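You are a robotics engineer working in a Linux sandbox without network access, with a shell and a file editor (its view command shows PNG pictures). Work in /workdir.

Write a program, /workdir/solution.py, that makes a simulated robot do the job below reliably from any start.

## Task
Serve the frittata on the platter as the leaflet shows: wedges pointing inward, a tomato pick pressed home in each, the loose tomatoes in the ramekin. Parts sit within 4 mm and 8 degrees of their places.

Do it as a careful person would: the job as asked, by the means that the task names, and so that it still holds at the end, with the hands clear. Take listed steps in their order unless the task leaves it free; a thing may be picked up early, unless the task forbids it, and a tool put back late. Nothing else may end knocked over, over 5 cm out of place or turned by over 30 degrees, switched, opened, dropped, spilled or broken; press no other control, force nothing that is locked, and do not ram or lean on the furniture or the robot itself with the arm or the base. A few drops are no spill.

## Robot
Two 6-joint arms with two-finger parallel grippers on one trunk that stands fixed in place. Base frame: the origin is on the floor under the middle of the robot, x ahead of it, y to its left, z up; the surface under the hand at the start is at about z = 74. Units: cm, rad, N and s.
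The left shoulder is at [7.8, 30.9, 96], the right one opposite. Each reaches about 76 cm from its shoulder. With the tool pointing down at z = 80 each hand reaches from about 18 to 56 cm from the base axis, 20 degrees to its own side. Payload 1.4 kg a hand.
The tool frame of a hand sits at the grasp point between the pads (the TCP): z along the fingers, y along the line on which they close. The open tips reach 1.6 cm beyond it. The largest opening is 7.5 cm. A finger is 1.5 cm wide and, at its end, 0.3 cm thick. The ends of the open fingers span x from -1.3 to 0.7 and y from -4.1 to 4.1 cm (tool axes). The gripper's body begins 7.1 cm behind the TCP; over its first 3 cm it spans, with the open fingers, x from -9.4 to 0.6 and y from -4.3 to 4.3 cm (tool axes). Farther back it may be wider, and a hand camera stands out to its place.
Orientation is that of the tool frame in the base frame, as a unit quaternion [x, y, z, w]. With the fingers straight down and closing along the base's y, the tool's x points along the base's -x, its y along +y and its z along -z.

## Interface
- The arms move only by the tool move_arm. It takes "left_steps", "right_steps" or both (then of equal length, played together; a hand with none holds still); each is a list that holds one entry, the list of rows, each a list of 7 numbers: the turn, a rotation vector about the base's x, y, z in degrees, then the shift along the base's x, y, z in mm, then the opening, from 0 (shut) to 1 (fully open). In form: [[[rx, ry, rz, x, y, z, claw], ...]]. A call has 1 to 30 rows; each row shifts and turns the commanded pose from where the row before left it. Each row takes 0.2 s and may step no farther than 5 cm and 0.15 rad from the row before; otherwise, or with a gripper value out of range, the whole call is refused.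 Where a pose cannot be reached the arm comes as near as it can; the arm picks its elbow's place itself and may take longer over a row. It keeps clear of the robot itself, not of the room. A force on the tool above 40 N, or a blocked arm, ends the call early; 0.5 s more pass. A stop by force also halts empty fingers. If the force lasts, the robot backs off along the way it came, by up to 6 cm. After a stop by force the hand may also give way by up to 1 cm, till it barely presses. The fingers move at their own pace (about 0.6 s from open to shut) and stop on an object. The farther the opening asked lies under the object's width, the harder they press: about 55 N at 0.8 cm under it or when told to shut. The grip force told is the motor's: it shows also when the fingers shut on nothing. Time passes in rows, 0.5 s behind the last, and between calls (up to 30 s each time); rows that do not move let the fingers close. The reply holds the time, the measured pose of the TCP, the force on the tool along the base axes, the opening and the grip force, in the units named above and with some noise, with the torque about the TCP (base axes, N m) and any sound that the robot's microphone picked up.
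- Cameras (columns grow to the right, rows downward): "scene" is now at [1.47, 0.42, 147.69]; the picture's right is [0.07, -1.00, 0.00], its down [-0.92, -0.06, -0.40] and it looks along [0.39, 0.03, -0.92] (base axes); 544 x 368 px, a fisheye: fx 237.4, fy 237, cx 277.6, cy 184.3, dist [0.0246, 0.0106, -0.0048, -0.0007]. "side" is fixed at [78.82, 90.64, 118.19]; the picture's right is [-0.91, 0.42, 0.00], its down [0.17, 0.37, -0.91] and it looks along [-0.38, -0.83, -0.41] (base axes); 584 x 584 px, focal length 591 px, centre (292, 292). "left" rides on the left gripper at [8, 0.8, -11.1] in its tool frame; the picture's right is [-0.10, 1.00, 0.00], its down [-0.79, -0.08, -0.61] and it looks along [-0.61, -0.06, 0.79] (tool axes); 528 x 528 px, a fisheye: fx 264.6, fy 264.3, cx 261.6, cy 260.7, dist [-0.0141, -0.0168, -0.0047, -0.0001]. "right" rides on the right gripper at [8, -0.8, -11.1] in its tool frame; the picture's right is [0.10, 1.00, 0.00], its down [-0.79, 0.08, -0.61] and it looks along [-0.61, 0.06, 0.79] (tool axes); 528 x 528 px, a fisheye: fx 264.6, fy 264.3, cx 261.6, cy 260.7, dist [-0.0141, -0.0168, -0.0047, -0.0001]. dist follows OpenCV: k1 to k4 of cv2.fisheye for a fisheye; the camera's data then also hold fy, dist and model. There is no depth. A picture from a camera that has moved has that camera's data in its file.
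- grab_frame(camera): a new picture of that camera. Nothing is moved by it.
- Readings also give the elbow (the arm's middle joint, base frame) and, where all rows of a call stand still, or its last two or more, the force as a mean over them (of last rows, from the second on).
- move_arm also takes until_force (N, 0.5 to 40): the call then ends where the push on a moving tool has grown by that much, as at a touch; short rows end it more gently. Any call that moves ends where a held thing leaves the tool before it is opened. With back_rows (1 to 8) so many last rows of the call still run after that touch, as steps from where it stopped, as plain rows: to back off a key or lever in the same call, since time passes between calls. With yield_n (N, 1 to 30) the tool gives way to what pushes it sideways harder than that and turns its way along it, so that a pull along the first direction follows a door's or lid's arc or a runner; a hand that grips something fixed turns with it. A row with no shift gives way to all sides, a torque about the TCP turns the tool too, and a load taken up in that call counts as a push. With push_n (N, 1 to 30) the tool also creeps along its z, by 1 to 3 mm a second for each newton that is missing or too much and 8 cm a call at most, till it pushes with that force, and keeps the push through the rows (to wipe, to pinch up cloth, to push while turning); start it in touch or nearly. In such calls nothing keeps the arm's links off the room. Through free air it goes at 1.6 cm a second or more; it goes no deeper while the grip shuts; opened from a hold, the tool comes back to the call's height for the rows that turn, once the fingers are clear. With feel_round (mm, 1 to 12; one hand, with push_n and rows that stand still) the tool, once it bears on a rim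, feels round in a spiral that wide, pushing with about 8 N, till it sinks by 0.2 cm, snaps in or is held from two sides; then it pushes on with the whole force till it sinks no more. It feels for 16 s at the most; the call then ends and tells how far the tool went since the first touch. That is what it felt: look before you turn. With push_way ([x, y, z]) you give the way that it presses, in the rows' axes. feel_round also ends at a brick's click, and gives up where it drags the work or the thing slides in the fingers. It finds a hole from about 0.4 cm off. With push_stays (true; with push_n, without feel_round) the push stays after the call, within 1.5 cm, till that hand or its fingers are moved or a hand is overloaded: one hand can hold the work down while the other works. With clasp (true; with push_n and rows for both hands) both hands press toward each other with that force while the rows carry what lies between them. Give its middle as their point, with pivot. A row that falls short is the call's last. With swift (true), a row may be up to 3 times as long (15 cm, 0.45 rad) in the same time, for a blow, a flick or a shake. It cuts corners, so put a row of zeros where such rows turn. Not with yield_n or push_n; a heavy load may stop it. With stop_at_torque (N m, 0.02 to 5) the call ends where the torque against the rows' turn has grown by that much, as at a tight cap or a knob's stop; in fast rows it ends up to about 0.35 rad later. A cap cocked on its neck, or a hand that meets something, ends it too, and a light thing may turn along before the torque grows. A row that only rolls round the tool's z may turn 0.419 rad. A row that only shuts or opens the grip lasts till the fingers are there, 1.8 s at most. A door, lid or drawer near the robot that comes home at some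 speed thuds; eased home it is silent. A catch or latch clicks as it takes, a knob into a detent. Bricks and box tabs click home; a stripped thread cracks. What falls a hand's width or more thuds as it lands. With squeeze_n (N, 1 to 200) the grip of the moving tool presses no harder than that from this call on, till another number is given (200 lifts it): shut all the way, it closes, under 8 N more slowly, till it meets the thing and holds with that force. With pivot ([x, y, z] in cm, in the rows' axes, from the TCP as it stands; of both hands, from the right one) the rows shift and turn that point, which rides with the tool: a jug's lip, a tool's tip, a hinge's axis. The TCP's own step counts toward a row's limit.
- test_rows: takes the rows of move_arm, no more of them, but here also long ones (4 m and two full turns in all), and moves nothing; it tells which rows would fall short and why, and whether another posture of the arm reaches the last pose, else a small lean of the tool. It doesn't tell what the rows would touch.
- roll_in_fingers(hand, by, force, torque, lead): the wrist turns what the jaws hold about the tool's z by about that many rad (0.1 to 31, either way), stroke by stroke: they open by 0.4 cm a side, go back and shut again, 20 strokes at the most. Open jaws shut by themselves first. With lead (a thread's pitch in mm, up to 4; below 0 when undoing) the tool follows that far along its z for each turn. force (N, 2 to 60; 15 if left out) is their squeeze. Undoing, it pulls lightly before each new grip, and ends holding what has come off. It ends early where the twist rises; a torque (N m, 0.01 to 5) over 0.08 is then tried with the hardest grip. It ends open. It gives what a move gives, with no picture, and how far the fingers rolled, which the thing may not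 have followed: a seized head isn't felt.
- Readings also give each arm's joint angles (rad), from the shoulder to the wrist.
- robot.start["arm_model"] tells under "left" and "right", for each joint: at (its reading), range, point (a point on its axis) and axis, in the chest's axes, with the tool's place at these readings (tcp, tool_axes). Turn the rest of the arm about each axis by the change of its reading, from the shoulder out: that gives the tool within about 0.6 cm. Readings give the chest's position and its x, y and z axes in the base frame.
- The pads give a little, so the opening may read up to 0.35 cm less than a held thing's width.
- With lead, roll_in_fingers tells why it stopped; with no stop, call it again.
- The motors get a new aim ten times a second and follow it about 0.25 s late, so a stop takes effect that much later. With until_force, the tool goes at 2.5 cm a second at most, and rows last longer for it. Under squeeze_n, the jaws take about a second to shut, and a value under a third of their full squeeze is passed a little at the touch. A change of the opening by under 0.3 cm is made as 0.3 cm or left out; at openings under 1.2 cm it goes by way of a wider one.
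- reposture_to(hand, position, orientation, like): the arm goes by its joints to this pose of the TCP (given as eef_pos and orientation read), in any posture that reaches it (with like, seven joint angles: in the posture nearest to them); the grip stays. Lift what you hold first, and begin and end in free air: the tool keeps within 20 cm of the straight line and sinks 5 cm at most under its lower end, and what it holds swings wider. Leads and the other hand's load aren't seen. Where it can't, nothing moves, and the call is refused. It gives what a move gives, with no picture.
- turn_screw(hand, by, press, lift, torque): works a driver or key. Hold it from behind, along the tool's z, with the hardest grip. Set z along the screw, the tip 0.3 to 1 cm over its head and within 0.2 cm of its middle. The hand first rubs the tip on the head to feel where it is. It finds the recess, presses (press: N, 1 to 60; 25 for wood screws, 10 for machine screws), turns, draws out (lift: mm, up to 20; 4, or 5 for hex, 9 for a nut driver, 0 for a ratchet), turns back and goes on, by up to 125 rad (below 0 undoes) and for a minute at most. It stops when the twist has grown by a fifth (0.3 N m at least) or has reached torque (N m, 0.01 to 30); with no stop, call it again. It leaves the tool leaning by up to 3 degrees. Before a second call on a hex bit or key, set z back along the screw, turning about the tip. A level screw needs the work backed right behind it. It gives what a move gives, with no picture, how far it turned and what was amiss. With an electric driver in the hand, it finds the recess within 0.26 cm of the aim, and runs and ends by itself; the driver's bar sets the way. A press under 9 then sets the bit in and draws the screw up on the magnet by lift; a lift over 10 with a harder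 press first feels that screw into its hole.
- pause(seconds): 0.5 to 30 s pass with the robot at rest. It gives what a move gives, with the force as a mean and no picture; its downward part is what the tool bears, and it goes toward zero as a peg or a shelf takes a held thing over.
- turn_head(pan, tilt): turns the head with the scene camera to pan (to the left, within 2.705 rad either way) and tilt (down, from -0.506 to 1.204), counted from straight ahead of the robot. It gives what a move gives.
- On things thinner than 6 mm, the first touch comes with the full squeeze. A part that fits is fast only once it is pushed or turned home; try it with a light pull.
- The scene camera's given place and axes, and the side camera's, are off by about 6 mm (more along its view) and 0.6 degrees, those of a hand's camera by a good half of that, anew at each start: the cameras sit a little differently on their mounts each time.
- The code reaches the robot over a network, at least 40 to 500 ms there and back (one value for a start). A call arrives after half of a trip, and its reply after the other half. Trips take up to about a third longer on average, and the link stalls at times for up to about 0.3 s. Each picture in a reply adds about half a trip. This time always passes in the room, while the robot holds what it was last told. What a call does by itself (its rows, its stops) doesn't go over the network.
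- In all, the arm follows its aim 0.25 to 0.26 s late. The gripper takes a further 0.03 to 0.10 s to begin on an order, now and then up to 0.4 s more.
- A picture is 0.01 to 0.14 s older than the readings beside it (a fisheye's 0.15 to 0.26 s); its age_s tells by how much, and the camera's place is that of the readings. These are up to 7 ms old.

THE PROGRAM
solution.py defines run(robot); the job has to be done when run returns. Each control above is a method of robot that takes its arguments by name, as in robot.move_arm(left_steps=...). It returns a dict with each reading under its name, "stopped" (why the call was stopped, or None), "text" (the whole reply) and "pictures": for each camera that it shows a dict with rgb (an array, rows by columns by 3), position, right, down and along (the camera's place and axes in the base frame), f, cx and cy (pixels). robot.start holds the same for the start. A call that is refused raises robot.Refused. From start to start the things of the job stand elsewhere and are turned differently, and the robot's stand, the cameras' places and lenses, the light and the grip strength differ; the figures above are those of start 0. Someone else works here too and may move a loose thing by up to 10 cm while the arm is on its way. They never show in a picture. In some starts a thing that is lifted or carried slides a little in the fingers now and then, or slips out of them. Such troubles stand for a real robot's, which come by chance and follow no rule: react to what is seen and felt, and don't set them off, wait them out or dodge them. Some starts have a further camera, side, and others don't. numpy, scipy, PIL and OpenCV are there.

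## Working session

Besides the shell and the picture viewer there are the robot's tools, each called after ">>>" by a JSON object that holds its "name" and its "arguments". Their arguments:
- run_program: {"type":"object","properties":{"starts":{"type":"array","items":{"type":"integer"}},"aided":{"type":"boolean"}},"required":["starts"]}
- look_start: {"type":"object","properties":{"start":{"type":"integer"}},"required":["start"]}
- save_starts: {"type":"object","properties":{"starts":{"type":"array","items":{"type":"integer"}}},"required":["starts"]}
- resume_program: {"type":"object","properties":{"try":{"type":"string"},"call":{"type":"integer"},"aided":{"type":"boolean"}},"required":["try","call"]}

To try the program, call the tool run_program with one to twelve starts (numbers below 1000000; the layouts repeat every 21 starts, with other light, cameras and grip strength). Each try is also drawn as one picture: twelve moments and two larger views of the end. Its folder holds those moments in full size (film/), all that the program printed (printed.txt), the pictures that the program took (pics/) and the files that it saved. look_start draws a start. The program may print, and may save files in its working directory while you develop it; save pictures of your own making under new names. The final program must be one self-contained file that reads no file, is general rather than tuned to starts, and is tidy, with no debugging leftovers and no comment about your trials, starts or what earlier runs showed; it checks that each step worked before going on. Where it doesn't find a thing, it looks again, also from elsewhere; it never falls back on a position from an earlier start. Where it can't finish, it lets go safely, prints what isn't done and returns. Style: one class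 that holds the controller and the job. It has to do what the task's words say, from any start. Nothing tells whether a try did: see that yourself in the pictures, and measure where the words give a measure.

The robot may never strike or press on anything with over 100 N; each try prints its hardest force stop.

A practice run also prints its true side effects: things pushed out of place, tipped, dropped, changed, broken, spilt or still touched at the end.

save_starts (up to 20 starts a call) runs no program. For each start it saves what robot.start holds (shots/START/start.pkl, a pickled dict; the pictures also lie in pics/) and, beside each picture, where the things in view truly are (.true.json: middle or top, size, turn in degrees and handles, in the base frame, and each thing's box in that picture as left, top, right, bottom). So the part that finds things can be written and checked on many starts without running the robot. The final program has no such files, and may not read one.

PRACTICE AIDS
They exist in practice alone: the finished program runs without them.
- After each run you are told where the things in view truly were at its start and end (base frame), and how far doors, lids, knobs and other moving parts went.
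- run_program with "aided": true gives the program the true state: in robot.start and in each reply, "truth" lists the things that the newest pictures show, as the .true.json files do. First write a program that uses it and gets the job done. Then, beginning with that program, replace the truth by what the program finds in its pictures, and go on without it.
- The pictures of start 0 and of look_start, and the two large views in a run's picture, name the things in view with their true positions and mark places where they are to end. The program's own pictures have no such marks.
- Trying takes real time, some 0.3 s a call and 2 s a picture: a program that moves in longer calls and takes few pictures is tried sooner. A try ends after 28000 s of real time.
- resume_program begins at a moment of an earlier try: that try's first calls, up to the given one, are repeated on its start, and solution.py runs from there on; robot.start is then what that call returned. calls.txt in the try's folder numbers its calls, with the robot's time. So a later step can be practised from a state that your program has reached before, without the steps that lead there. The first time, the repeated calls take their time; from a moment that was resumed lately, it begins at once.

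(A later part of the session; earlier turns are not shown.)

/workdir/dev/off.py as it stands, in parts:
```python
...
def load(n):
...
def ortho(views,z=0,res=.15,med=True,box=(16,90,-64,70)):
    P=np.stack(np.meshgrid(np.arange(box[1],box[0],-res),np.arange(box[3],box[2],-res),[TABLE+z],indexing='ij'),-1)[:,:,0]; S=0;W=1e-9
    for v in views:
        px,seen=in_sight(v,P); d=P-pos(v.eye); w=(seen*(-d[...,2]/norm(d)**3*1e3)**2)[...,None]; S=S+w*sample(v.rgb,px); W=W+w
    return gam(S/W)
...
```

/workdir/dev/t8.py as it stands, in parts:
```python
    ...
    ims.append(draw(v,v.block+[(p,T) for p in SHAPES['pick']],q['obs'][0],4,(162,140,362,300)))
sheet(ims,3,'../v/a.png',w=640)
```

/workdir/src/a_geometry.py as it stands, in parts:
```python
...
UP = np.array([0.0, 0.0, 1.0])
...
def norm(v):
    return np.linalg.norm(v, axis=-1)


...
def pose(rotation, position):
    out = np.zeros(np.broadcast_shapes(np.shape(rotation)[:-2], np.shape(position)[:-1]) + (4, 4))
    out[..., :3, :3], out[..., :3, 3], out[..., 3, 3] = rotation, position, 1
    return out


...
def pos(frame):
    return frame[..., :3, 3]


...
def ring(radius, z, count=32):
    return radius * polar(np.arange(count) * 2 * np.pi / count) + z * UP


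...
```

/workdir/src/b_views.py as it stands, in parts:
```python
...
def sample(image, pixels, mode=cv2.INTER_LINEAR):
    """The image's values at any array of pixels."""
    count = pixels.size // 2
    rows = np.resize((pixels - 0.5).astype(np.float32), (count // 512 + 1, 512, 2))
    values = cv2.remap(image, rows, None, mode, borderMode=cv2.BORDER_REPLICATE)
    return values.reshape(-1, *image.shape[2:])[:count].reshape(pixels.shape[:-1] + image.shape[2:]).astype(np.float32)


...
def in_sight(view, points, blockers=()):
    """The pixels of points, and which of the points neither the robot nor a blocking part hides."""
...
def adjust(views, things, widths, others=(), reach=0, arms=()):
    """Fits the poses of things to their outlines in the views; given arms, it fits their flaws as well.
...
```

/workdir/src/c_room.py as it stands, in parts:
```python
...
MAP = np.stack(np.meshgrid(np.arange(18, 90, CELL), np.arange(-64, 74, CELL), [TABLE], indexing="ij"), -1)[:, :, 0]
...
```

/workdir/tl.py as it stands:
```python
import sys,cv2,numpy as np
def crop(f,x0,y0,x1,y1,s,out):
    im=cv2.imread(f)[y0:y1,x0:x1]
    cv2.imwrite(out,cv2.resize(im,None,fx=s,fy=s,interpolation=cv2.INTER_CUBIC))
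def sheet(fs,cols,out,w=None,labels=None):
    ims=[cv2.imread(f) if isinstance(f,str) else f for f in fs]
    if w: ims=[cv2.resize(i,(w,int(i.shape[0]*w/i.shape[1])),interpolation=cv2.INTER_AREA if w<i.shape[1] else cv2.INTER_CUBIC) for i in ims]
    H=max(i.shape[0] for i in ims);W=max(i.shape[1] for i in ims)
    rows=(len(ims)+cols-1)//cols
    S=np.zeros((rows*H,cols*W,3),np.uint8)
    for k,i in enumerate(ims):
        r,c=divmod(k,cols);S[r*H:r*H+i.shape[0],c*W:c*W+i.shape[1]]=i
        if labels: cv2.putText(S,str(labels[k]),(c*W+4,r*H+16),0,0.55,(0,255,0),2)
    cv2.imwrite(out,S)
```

View /workdir/v/a.png

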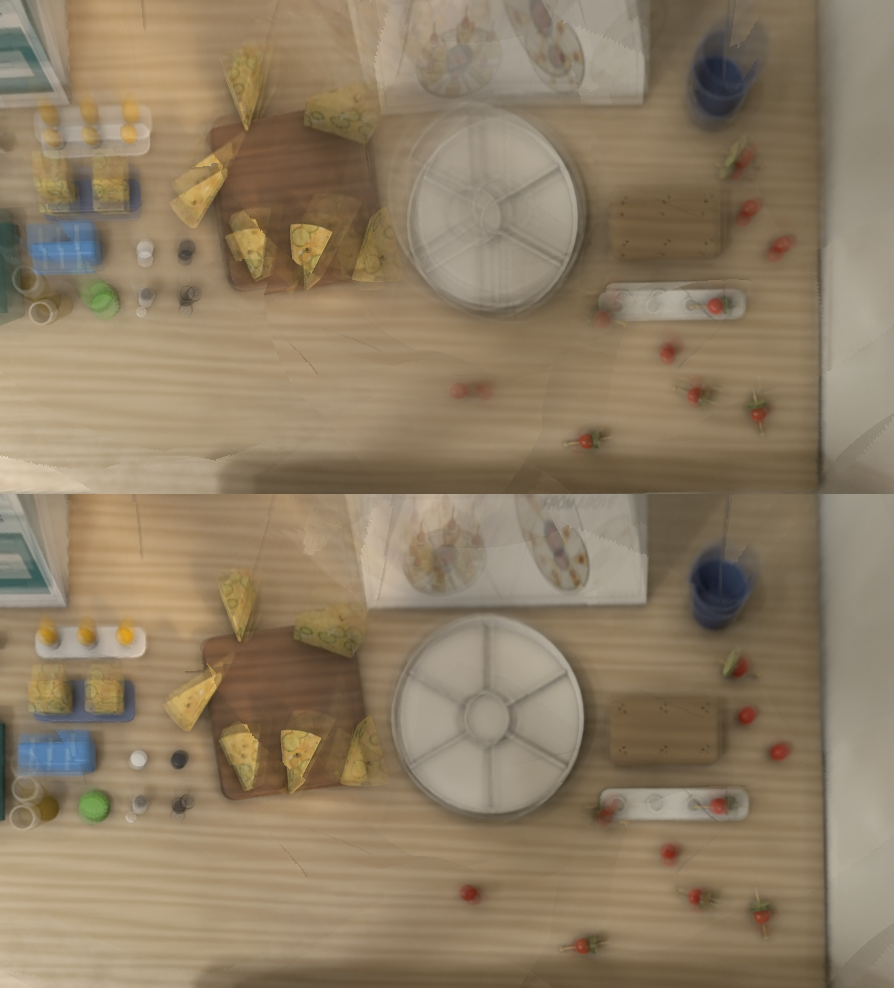

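View /workdir/v/c.png

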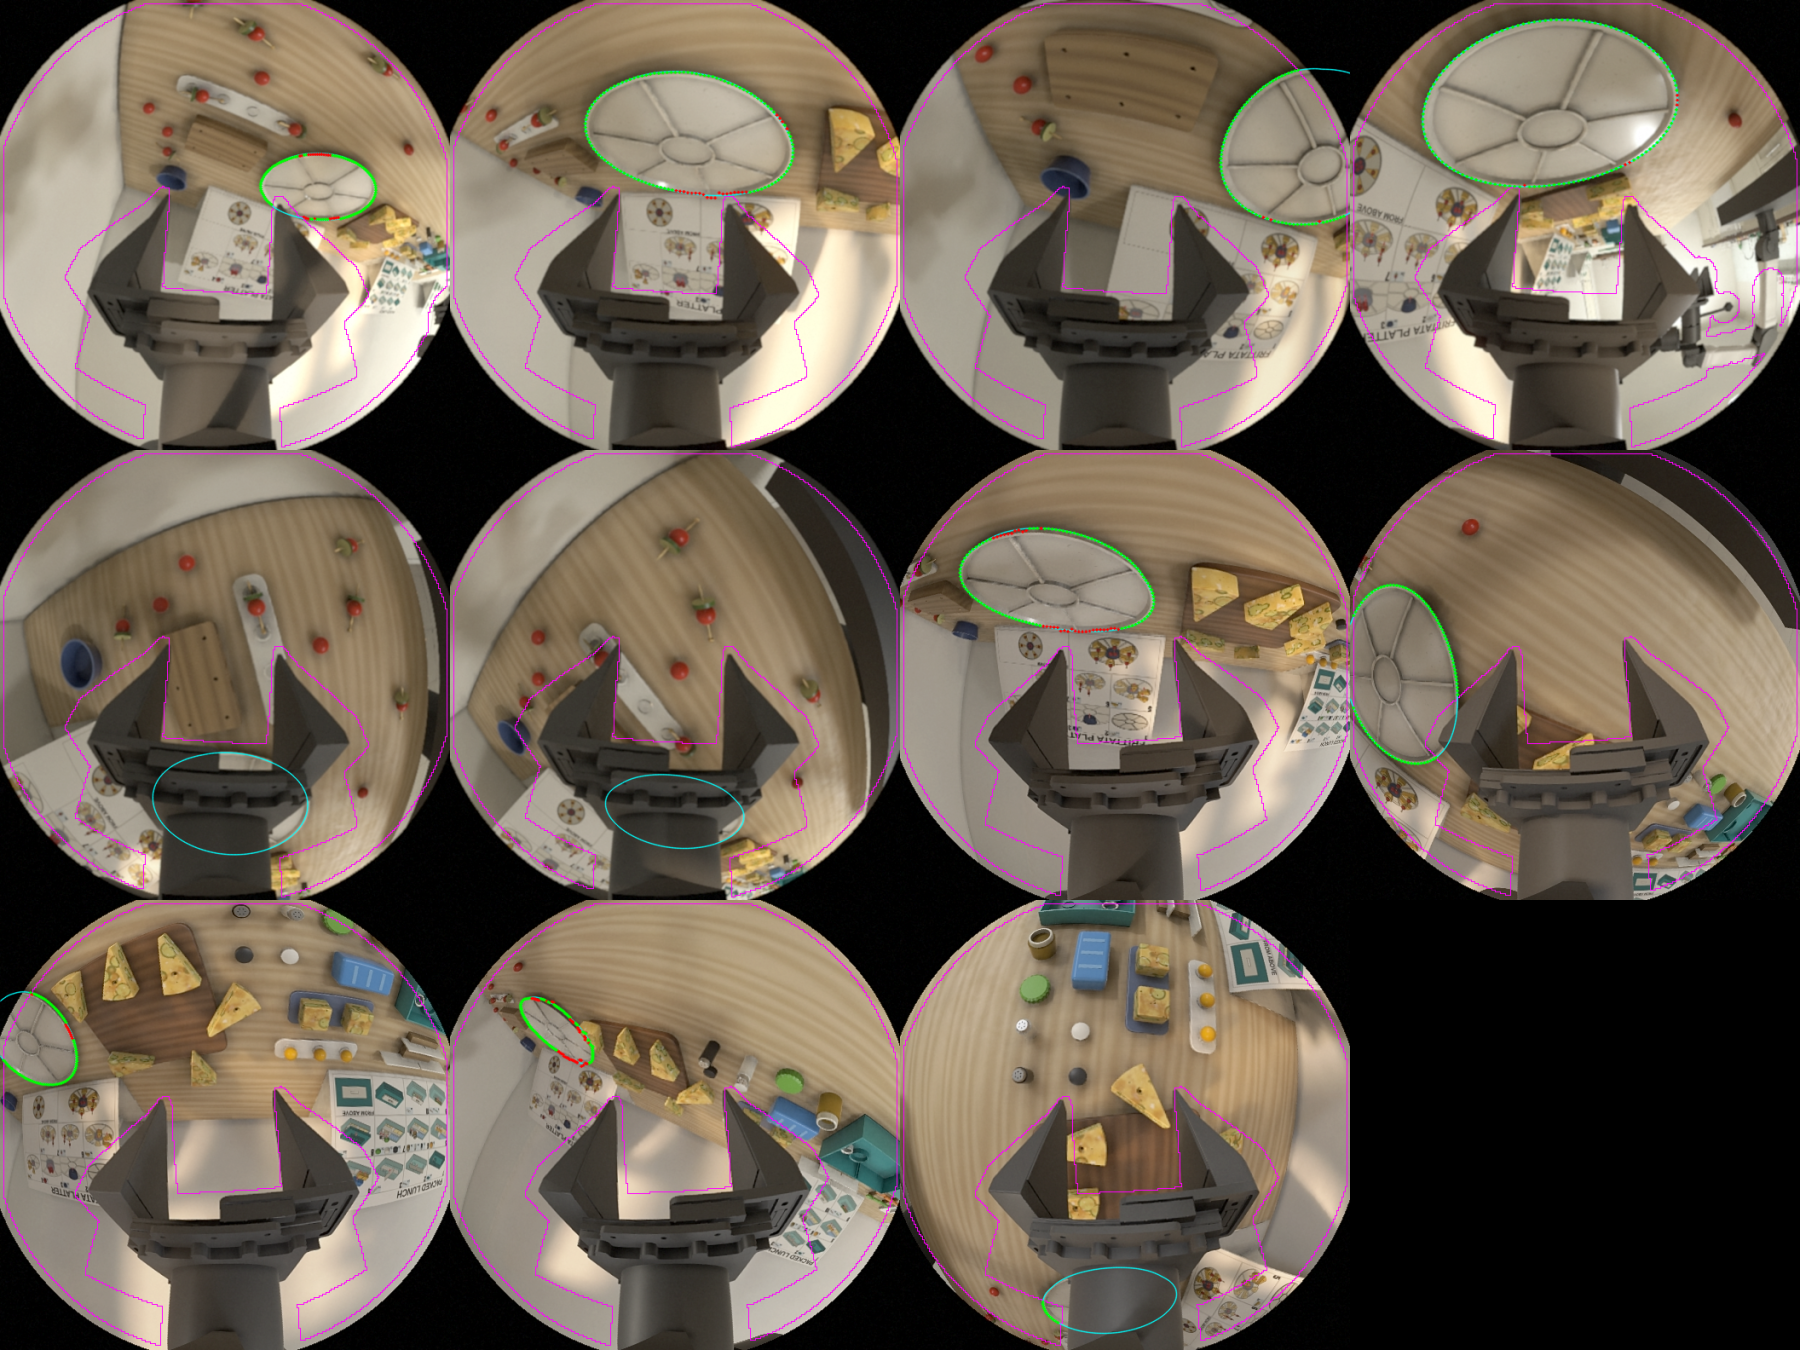

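```bash
cd /workdir/dev; cat > p2.py <<'E'
from off import *
ims=[]
for n in (0,1,2,3,5,6,7,8,9,10):
    D,arms,views,T=load(n)
    c=[t for t in T if 'platter' in t['name']][0]['centre']; P=pose(np.eye(3),[c[0],c[1],74.])
    pl=Record(kind='platter',pose=P,anchor=P,hold=np.diag(np.array([.002,.002,.01,.01,.01,.02])**-2))
    S=adjust(views,[pl],(6,4,2.5,1.5,1),reach=30,arms=arms)
    out={}
    front=MAP[10:125:2,50:290:2].reshape(-1,3)
    for v in views:
        px,seen=in_sight(v,front); col=sample(v.colour,px[seen]); v.table=np.median(col,0)
        for t in T+[dict(name='holder',centre=[53,c[1]-28,76.5]),dict(name='board',centre=[54,c[1]+29,75.2]),dict(name='tray',centre=[44,c[1]-26,74.5]),dict(name='tab',centre=[26,c[1]+20,74]),dict(name='tab',centre=[66,c[1]-42,74]),dict(name='tab',centre=[76,c[1]+42,74]),dict(name='wall',centre=[46,c[1]-53,74])]:
            px,seen=in_sight(v,np.array(t['centre'])+ring(.5 if 'tom' in t['name'] else 1.5,0,8))
            if seen.all(): out.setdefault(t['name'].split()[-1],[]).append(np.median(sample(v.colour,px),0)-v.table)
    print(n,'table',np.mean([v.table for v in views],0),np.std([v.table for v in views],0))
    print('   ',' '.join(f"{k[:4]} y{np.percentile(np.array(a)[:,0],[15,85]).round(2)} r{np.percentile(np.array(a)[:,1],[15,85]).round(2)}" +(f" v{np.percentile(np.array(a)[:,2],[15,85]).round(2)}" if k in('holder','board','tab') else '') for k,a in out.items() if k!='pick').replace('0.','.').replace('  ',' '))
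    if n in (0,2,5,9):
        P=MAP[::-1,::-1]+1.9*UP; S=0;W=1e-9
        for v in views:
            px,seen=in_sight(v,P); d=P-pos(v.eye); w=(seen*(-d[...,2]/norm(d)**2))[...,None]; S=S+w*(sample(v.colour,px)-v.table); W=W+w
        C=S/W; ims+=[cv2.cvtColor(np.clip(128+250*a,0,255).astype(np.uint8),8) for a in (C[...,0]-1.5*C[...,1],C[...,1],C[...,2]*.6)]
sheet(ims,3,'../v/a.png',w=620)
E
python p2.py
```

```text
0 table [0.48 0.22 4.57] [0.03 0.02 0.1 ]
    plat y[-.27 -.22] r[-.13 -.1 ] rame y[-.82 -.73] r[-.32 -.26] toma y[.45 .62] r[.82 1.01] wedg y[.35 .5 ] r[-.  .06] hold y[.03 .15] r[.03 .07] v[-.39 -.13] boar y[.14 .35] r[.06 .14] v[-.85 -.14] tray y[-.26 -.22] r[-.1 -.06] tab y[-.02 .07] r[-.02 .03] v[-.24 .42] wall y[-.26 .16] r[-.13 .27]
1 table [0.41 0.19 4.63] [0.04 0.02 0.14]
    plat y[-.26 -.19] r[-.12 -.09] rame y[-.88 -.75] r[-.36 -.27] toma y[.36 .61] r[.74 1.01] wedg y[.33 .52] r[-.  .08] hold y[.02 .15] r[.03 .07] v[-.51 -.28] boar y[.35 .5 ] r[.04 .09] v[-.19 .24] tray y[-.29 -.2 ] r[-.14 -.06] tab y[-.01 .39] r[-.02 .06] v[-.2  .17] wall y[-.27 -.2 ] r[-.13 -.09]
2 table [0.46 0.25 4.64] [0.03 0.01 0.11]
    plat y[-.27 -.2 ] r[-.13 -.1 ] rame y[-.86 -.69] r[-.32 -.24] toma y[.44 .66] r[.82 1.03] wedg y[.29 .46] r[-.01 .06] hold y[.04 .17] r[.03 .09] v[-.47 -.18] boar y[.03 .19] r[.08 .16] v[-.6 -.41] tray y[-.3 -.25] r[-.15 -.13] tab y[-.01 .05] r[-.01 .04] v[-.25 .25] wall y[-.22 -.17] r[-.11 -.08]
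3 table [0.44 0.22 4.38] [0.06 0.03 0.13]
    plat y[-.25 -.18] r[-.12 -.07] rame y[-.75 -.67] r[-.26 -.22] toma y[.11 .68] r[.36 1.08] wedg y[.3 .45] r[-.  .04] hold y[.04 .22] r[.04 .14] v[-.48 -.14] boar y[.25 .3 ] r[.  .12] v[-.74 -.06] tray y[-.27 -.23] r[-.14 -.12] tab y[-.02 .1 ] r[-.  .03] v[-.16 .26] wall y[-.21 -.17] r[-.09 -.08]
5 table [0.49 0.23 4.44] [0.05 0.04 0.11]
    plat y[-.3 -.25] r[-.14 -.12] rame y[-.92 -.71] r[-.36 -.23] toma y[.33 .61] r[.69 1.02] wedg y[.33 .46] r[-.  .05] hold y[.02 .15] r[.03 .07] v[-.39 -.21] boar y[.06 .17] r[.08 .16] v[-.63 -.28] tray y[-.3 -.28] r[-.14 -.13] tab y[-.02 .02] r[-.  .01] v[-.08 .23] wall y[-.27 -.23] r[-.11 -.1 ]
6 table [0.41 0.19 4.67] [0.02 0.01 0.13]
    plat y[-.25 -.2 ] r[-.12 -.1 ] rame y[-.79 -.67] r[-.3 -.23] toma y[.37 .55] r[.79 .99] wedg y[.25 .4 ] r[-.02 .04] hold y[.04 .17] r[.04 .08] v[-.38 -.13] boar y[.08 .15] r[.08 .15] v[-.57 -.38] tray y[-.28 -.23] r[-.12 -.09] tab y[-.01 .07] r[-.  .02] v[-.11 .24] wall y[-.21 .01] r[-.08 .26]
7 table [0.48 0.24 4.61] [0.03 0.02 0.11]
    plat y[-.28 -.23] r[-.14 -.1 ] rame y[-.9 -.7] r[-.36 -.26] toma y[.38 .6 ] r[.68 1. ] wedg y[.3 .43] r[-.05 .04] hold y[.03 .15] r[.03 .08] v[-.43 -.2 ] boar y[.22 .34] r[.06 .15] v[-.47 -.2 ] tray y[-.29 -.27] r[-.14 -.12] tab y[-.03 .03] r[-.03 . ] v[-.06 .37] wall y[-.29 -.05] r[-.14 -.08]
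8 table [0.43 0.21 4.48] [0.03 0.01 0.13]
    plat y[-.26 -.22] r[-.12 -.09] rame y[-.8 -.72] r[-.29 -.24] toma y[.33 .57] r[.69 1. ] wedg y[.31 .45] r[-.02 .03] hold y[.03 .15] r[.04 .08] v[-.44 -.2 ] boar y[.1 .38] r[.02 .07] v[-.61 -.01] tray y[-.28 -.26] r[-.12 -.12] tab y[-.01 .03] r[-.01 .01] v[-.05 .3 ] wall y[-.26 -.21] r[-.11 -.08]
9 table [0.5  0.25 4.53] [0.04 0.03 0.11]
    plat y[-.27 -.23] r[-.14 -.11] rame y[-.79 -.72] r[-.3 -.26] toma y[.44 .63] r[.78 1.01] wedg y[.3 .5] r[-.01 .07] hold y[.04 .15] r[.02 .07] v[-.36 -.07] boar y[-.02 .11] r[.06 .13] v[-.53 -.15] tray y[-.3 -.26] r[-.15 -.14] tab y[-.01 .04] r[-.03 . ] v[-.04 .53] wall y[-.27 -.19] r[-.13 -.09]
10 table [0.49 0.22 4.55] [0.04 0.02 0.14]
    plat y[-.27 -.2 ] r[-.12 -.08] rame y[-.9 -.63] r[-.32 -.17] toma y[.36 .65] r[.81 1.01] wedg y[.24 .41] r[-.04 .04] hold y[.07 .17] r[.04 .09] v[-.53 -.22] boar y[.15 .25] r[-.04 .17] v[-.63 .33] tray y[-.28 -.24] r[-.13 -.09] tab y[-.06 .09] r[-.03 .04] v[-.2  .34] wall y[-.24 -.19] r[-.1 -.06]
```

View /workdir/v/a.png

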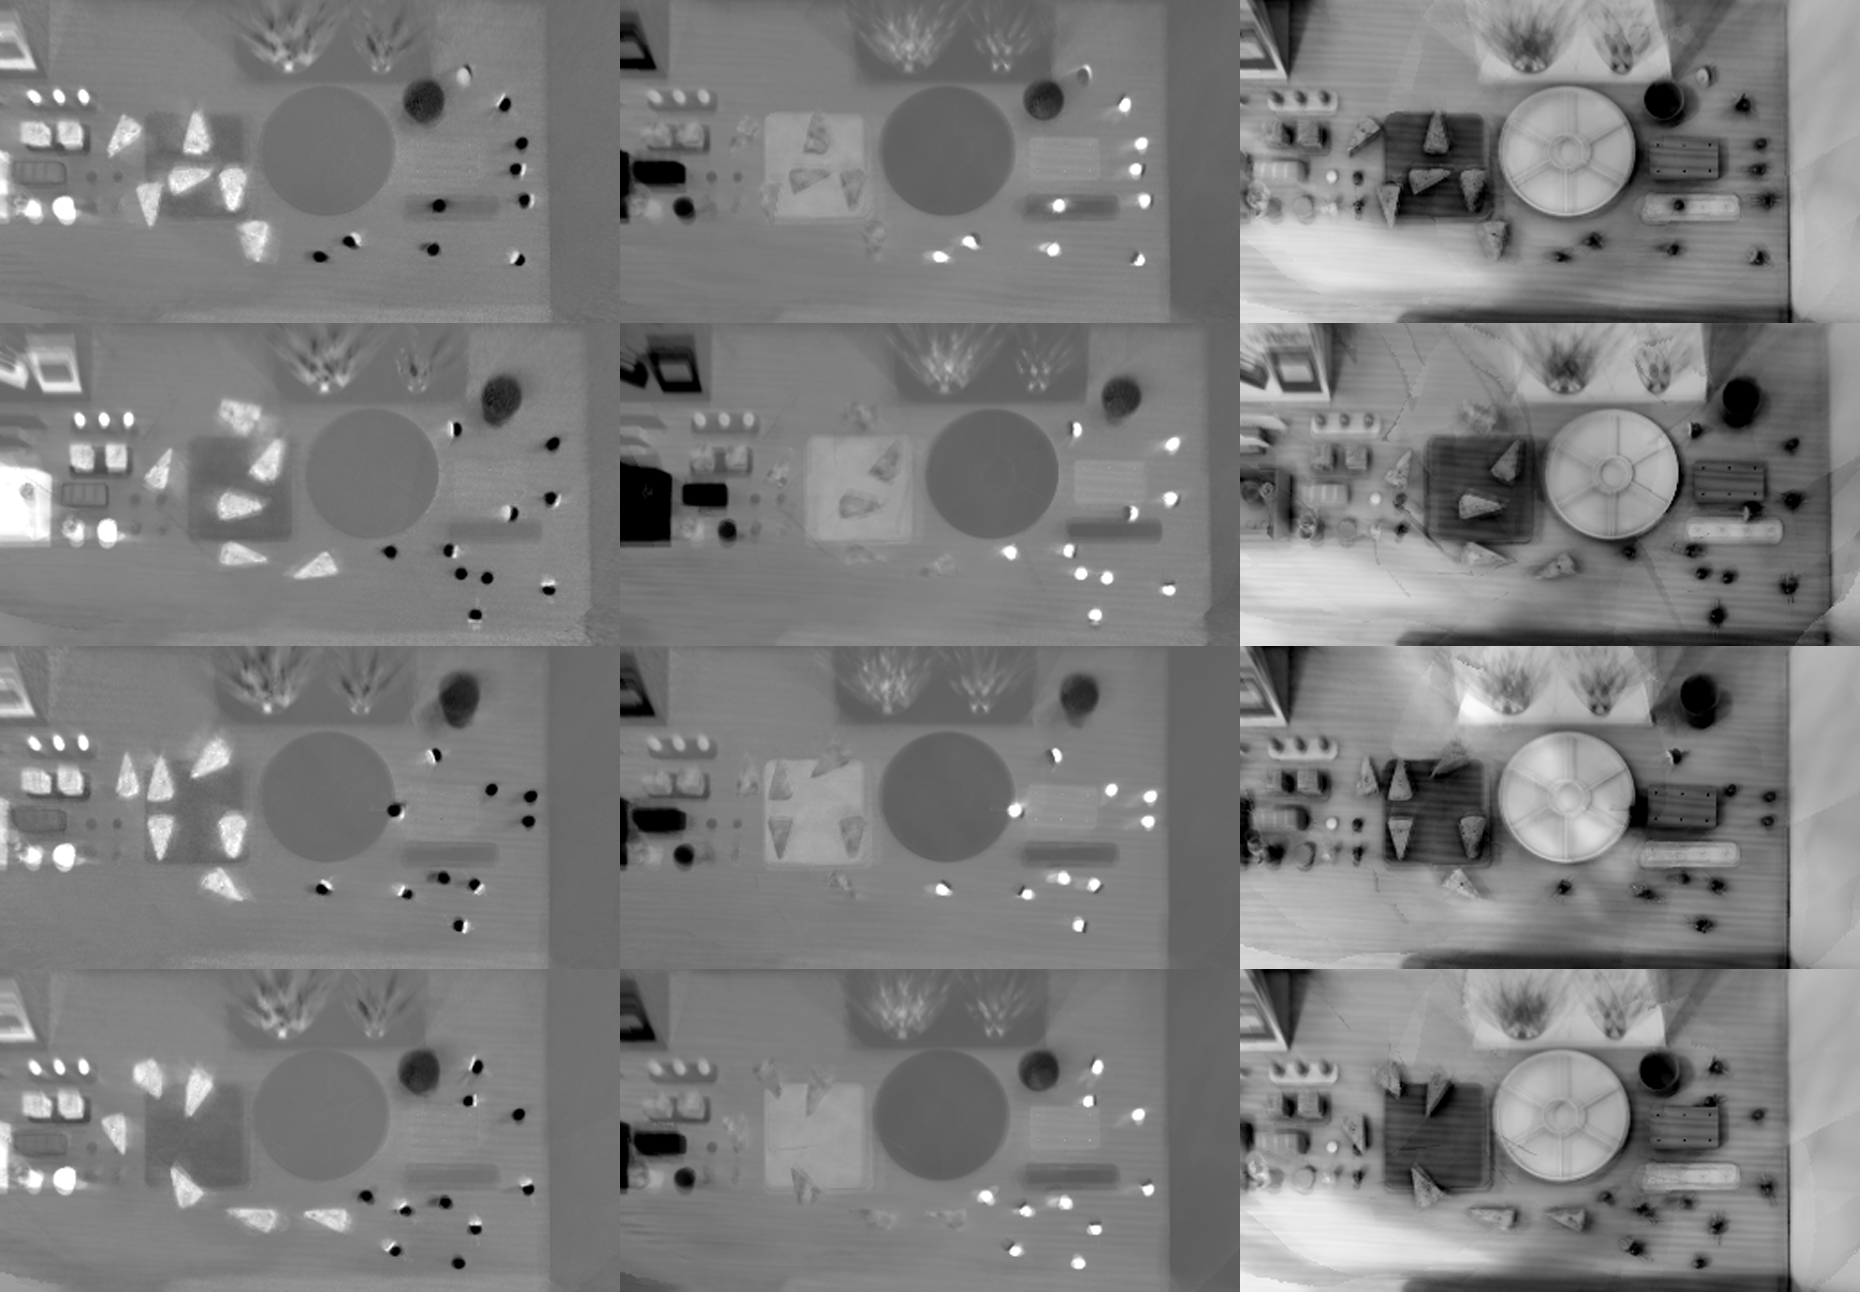

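```bash
cd /workdir/dev; cat > p3.py <<'E'
from off import *
names={}
for n in (1,2,3,5,6,7,8,9,10):
    D,arms,views,T=load(n) if n in(5,) else (pickle.load(open(f'/workdir/runs/013_start{n}/log.pkl','rb')),0,0,0)
    for d in D['log']:
        for t in d['truth']: names.setdefault(t['name'],{}).setdefault(n,(t['centre'],t['size'],t['yaw']))
    if n==5: keep=(arms,views)
for k,v in names.items(): print(k,len(v),list(v.values())[:2])
arms,views=keep
P=pose(np.eye(3),[56.5,1,74.]); pl=Record(kind='platter',pose=P,anchor=P,hold=np.diag(np.array([.002,.002,.01,.01,.01,.02])**-2))
adjust(views,[pl],(6,4,2.5,1.5,1),reach=30,arms=arms)
def g(z,box,res=.05):
    im=ortho(views,z,res,box=box)
    for x in range(box[0],box[1],2): im[int((box[1]-x)/res)-1,::4]=(255,0,0); cv2.putText(im,str(x),(0,int((box[1]-x)/res)-3),0,.35,(0,0,0))
    for y in range(box[2],box[3],2): im[::4,int((box[3]-y)/res)-1]=(255,0,0); cv2.putText(im,str(y),(int((box[3]-y)/res)-18,10),0,.35,(0,0,0))
    return im
sheet([g(1.2,(40,70,14,46)),g(2.5,(36,66,-42,-10)),g(.5,(36,66,-42,-10)),g(.6,(41,72,-15,17))],2,'../v/a.png')
E
python p3.py
```

```text
serving platter 9 [([56.5, -4.0, 74.8], [29.4, 29.4, 1.6], -90.0), ([56.5, -9.0, 74.8], [29.4, 29.4, 1.6], -90.0)]
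salad ramekin 9 [([73.6, -38.0, 75.7], [8.6, 8.6, 3.4], -157.0), ([72.1, -37.5, 75.7], [8.6, 8.6, 3.4], 57.0)]
salad tomato 9 [([56.6, -42.0, 75.2], [2.4, 2.4, 2.4], -119.0), ([38.9, -13.2, 75.2], [2.4, 2.4, 2.4], -94.0)]
frittata wedge 9 [([50.5, 33.6, 76.5], [8.8, 5.1, 2.6], 8.0), ([34.8, 4.1, 75.3], [8.8, 5.1, 2.6], -66.0)]
tomato pick 9 [([22.9, -17.7, 75.2], [2.7, 2.7, 7.6], 100.0), ([47.6, -40.4, 75.2], [2.7, 2.7, 7.6], -85.0)]
```

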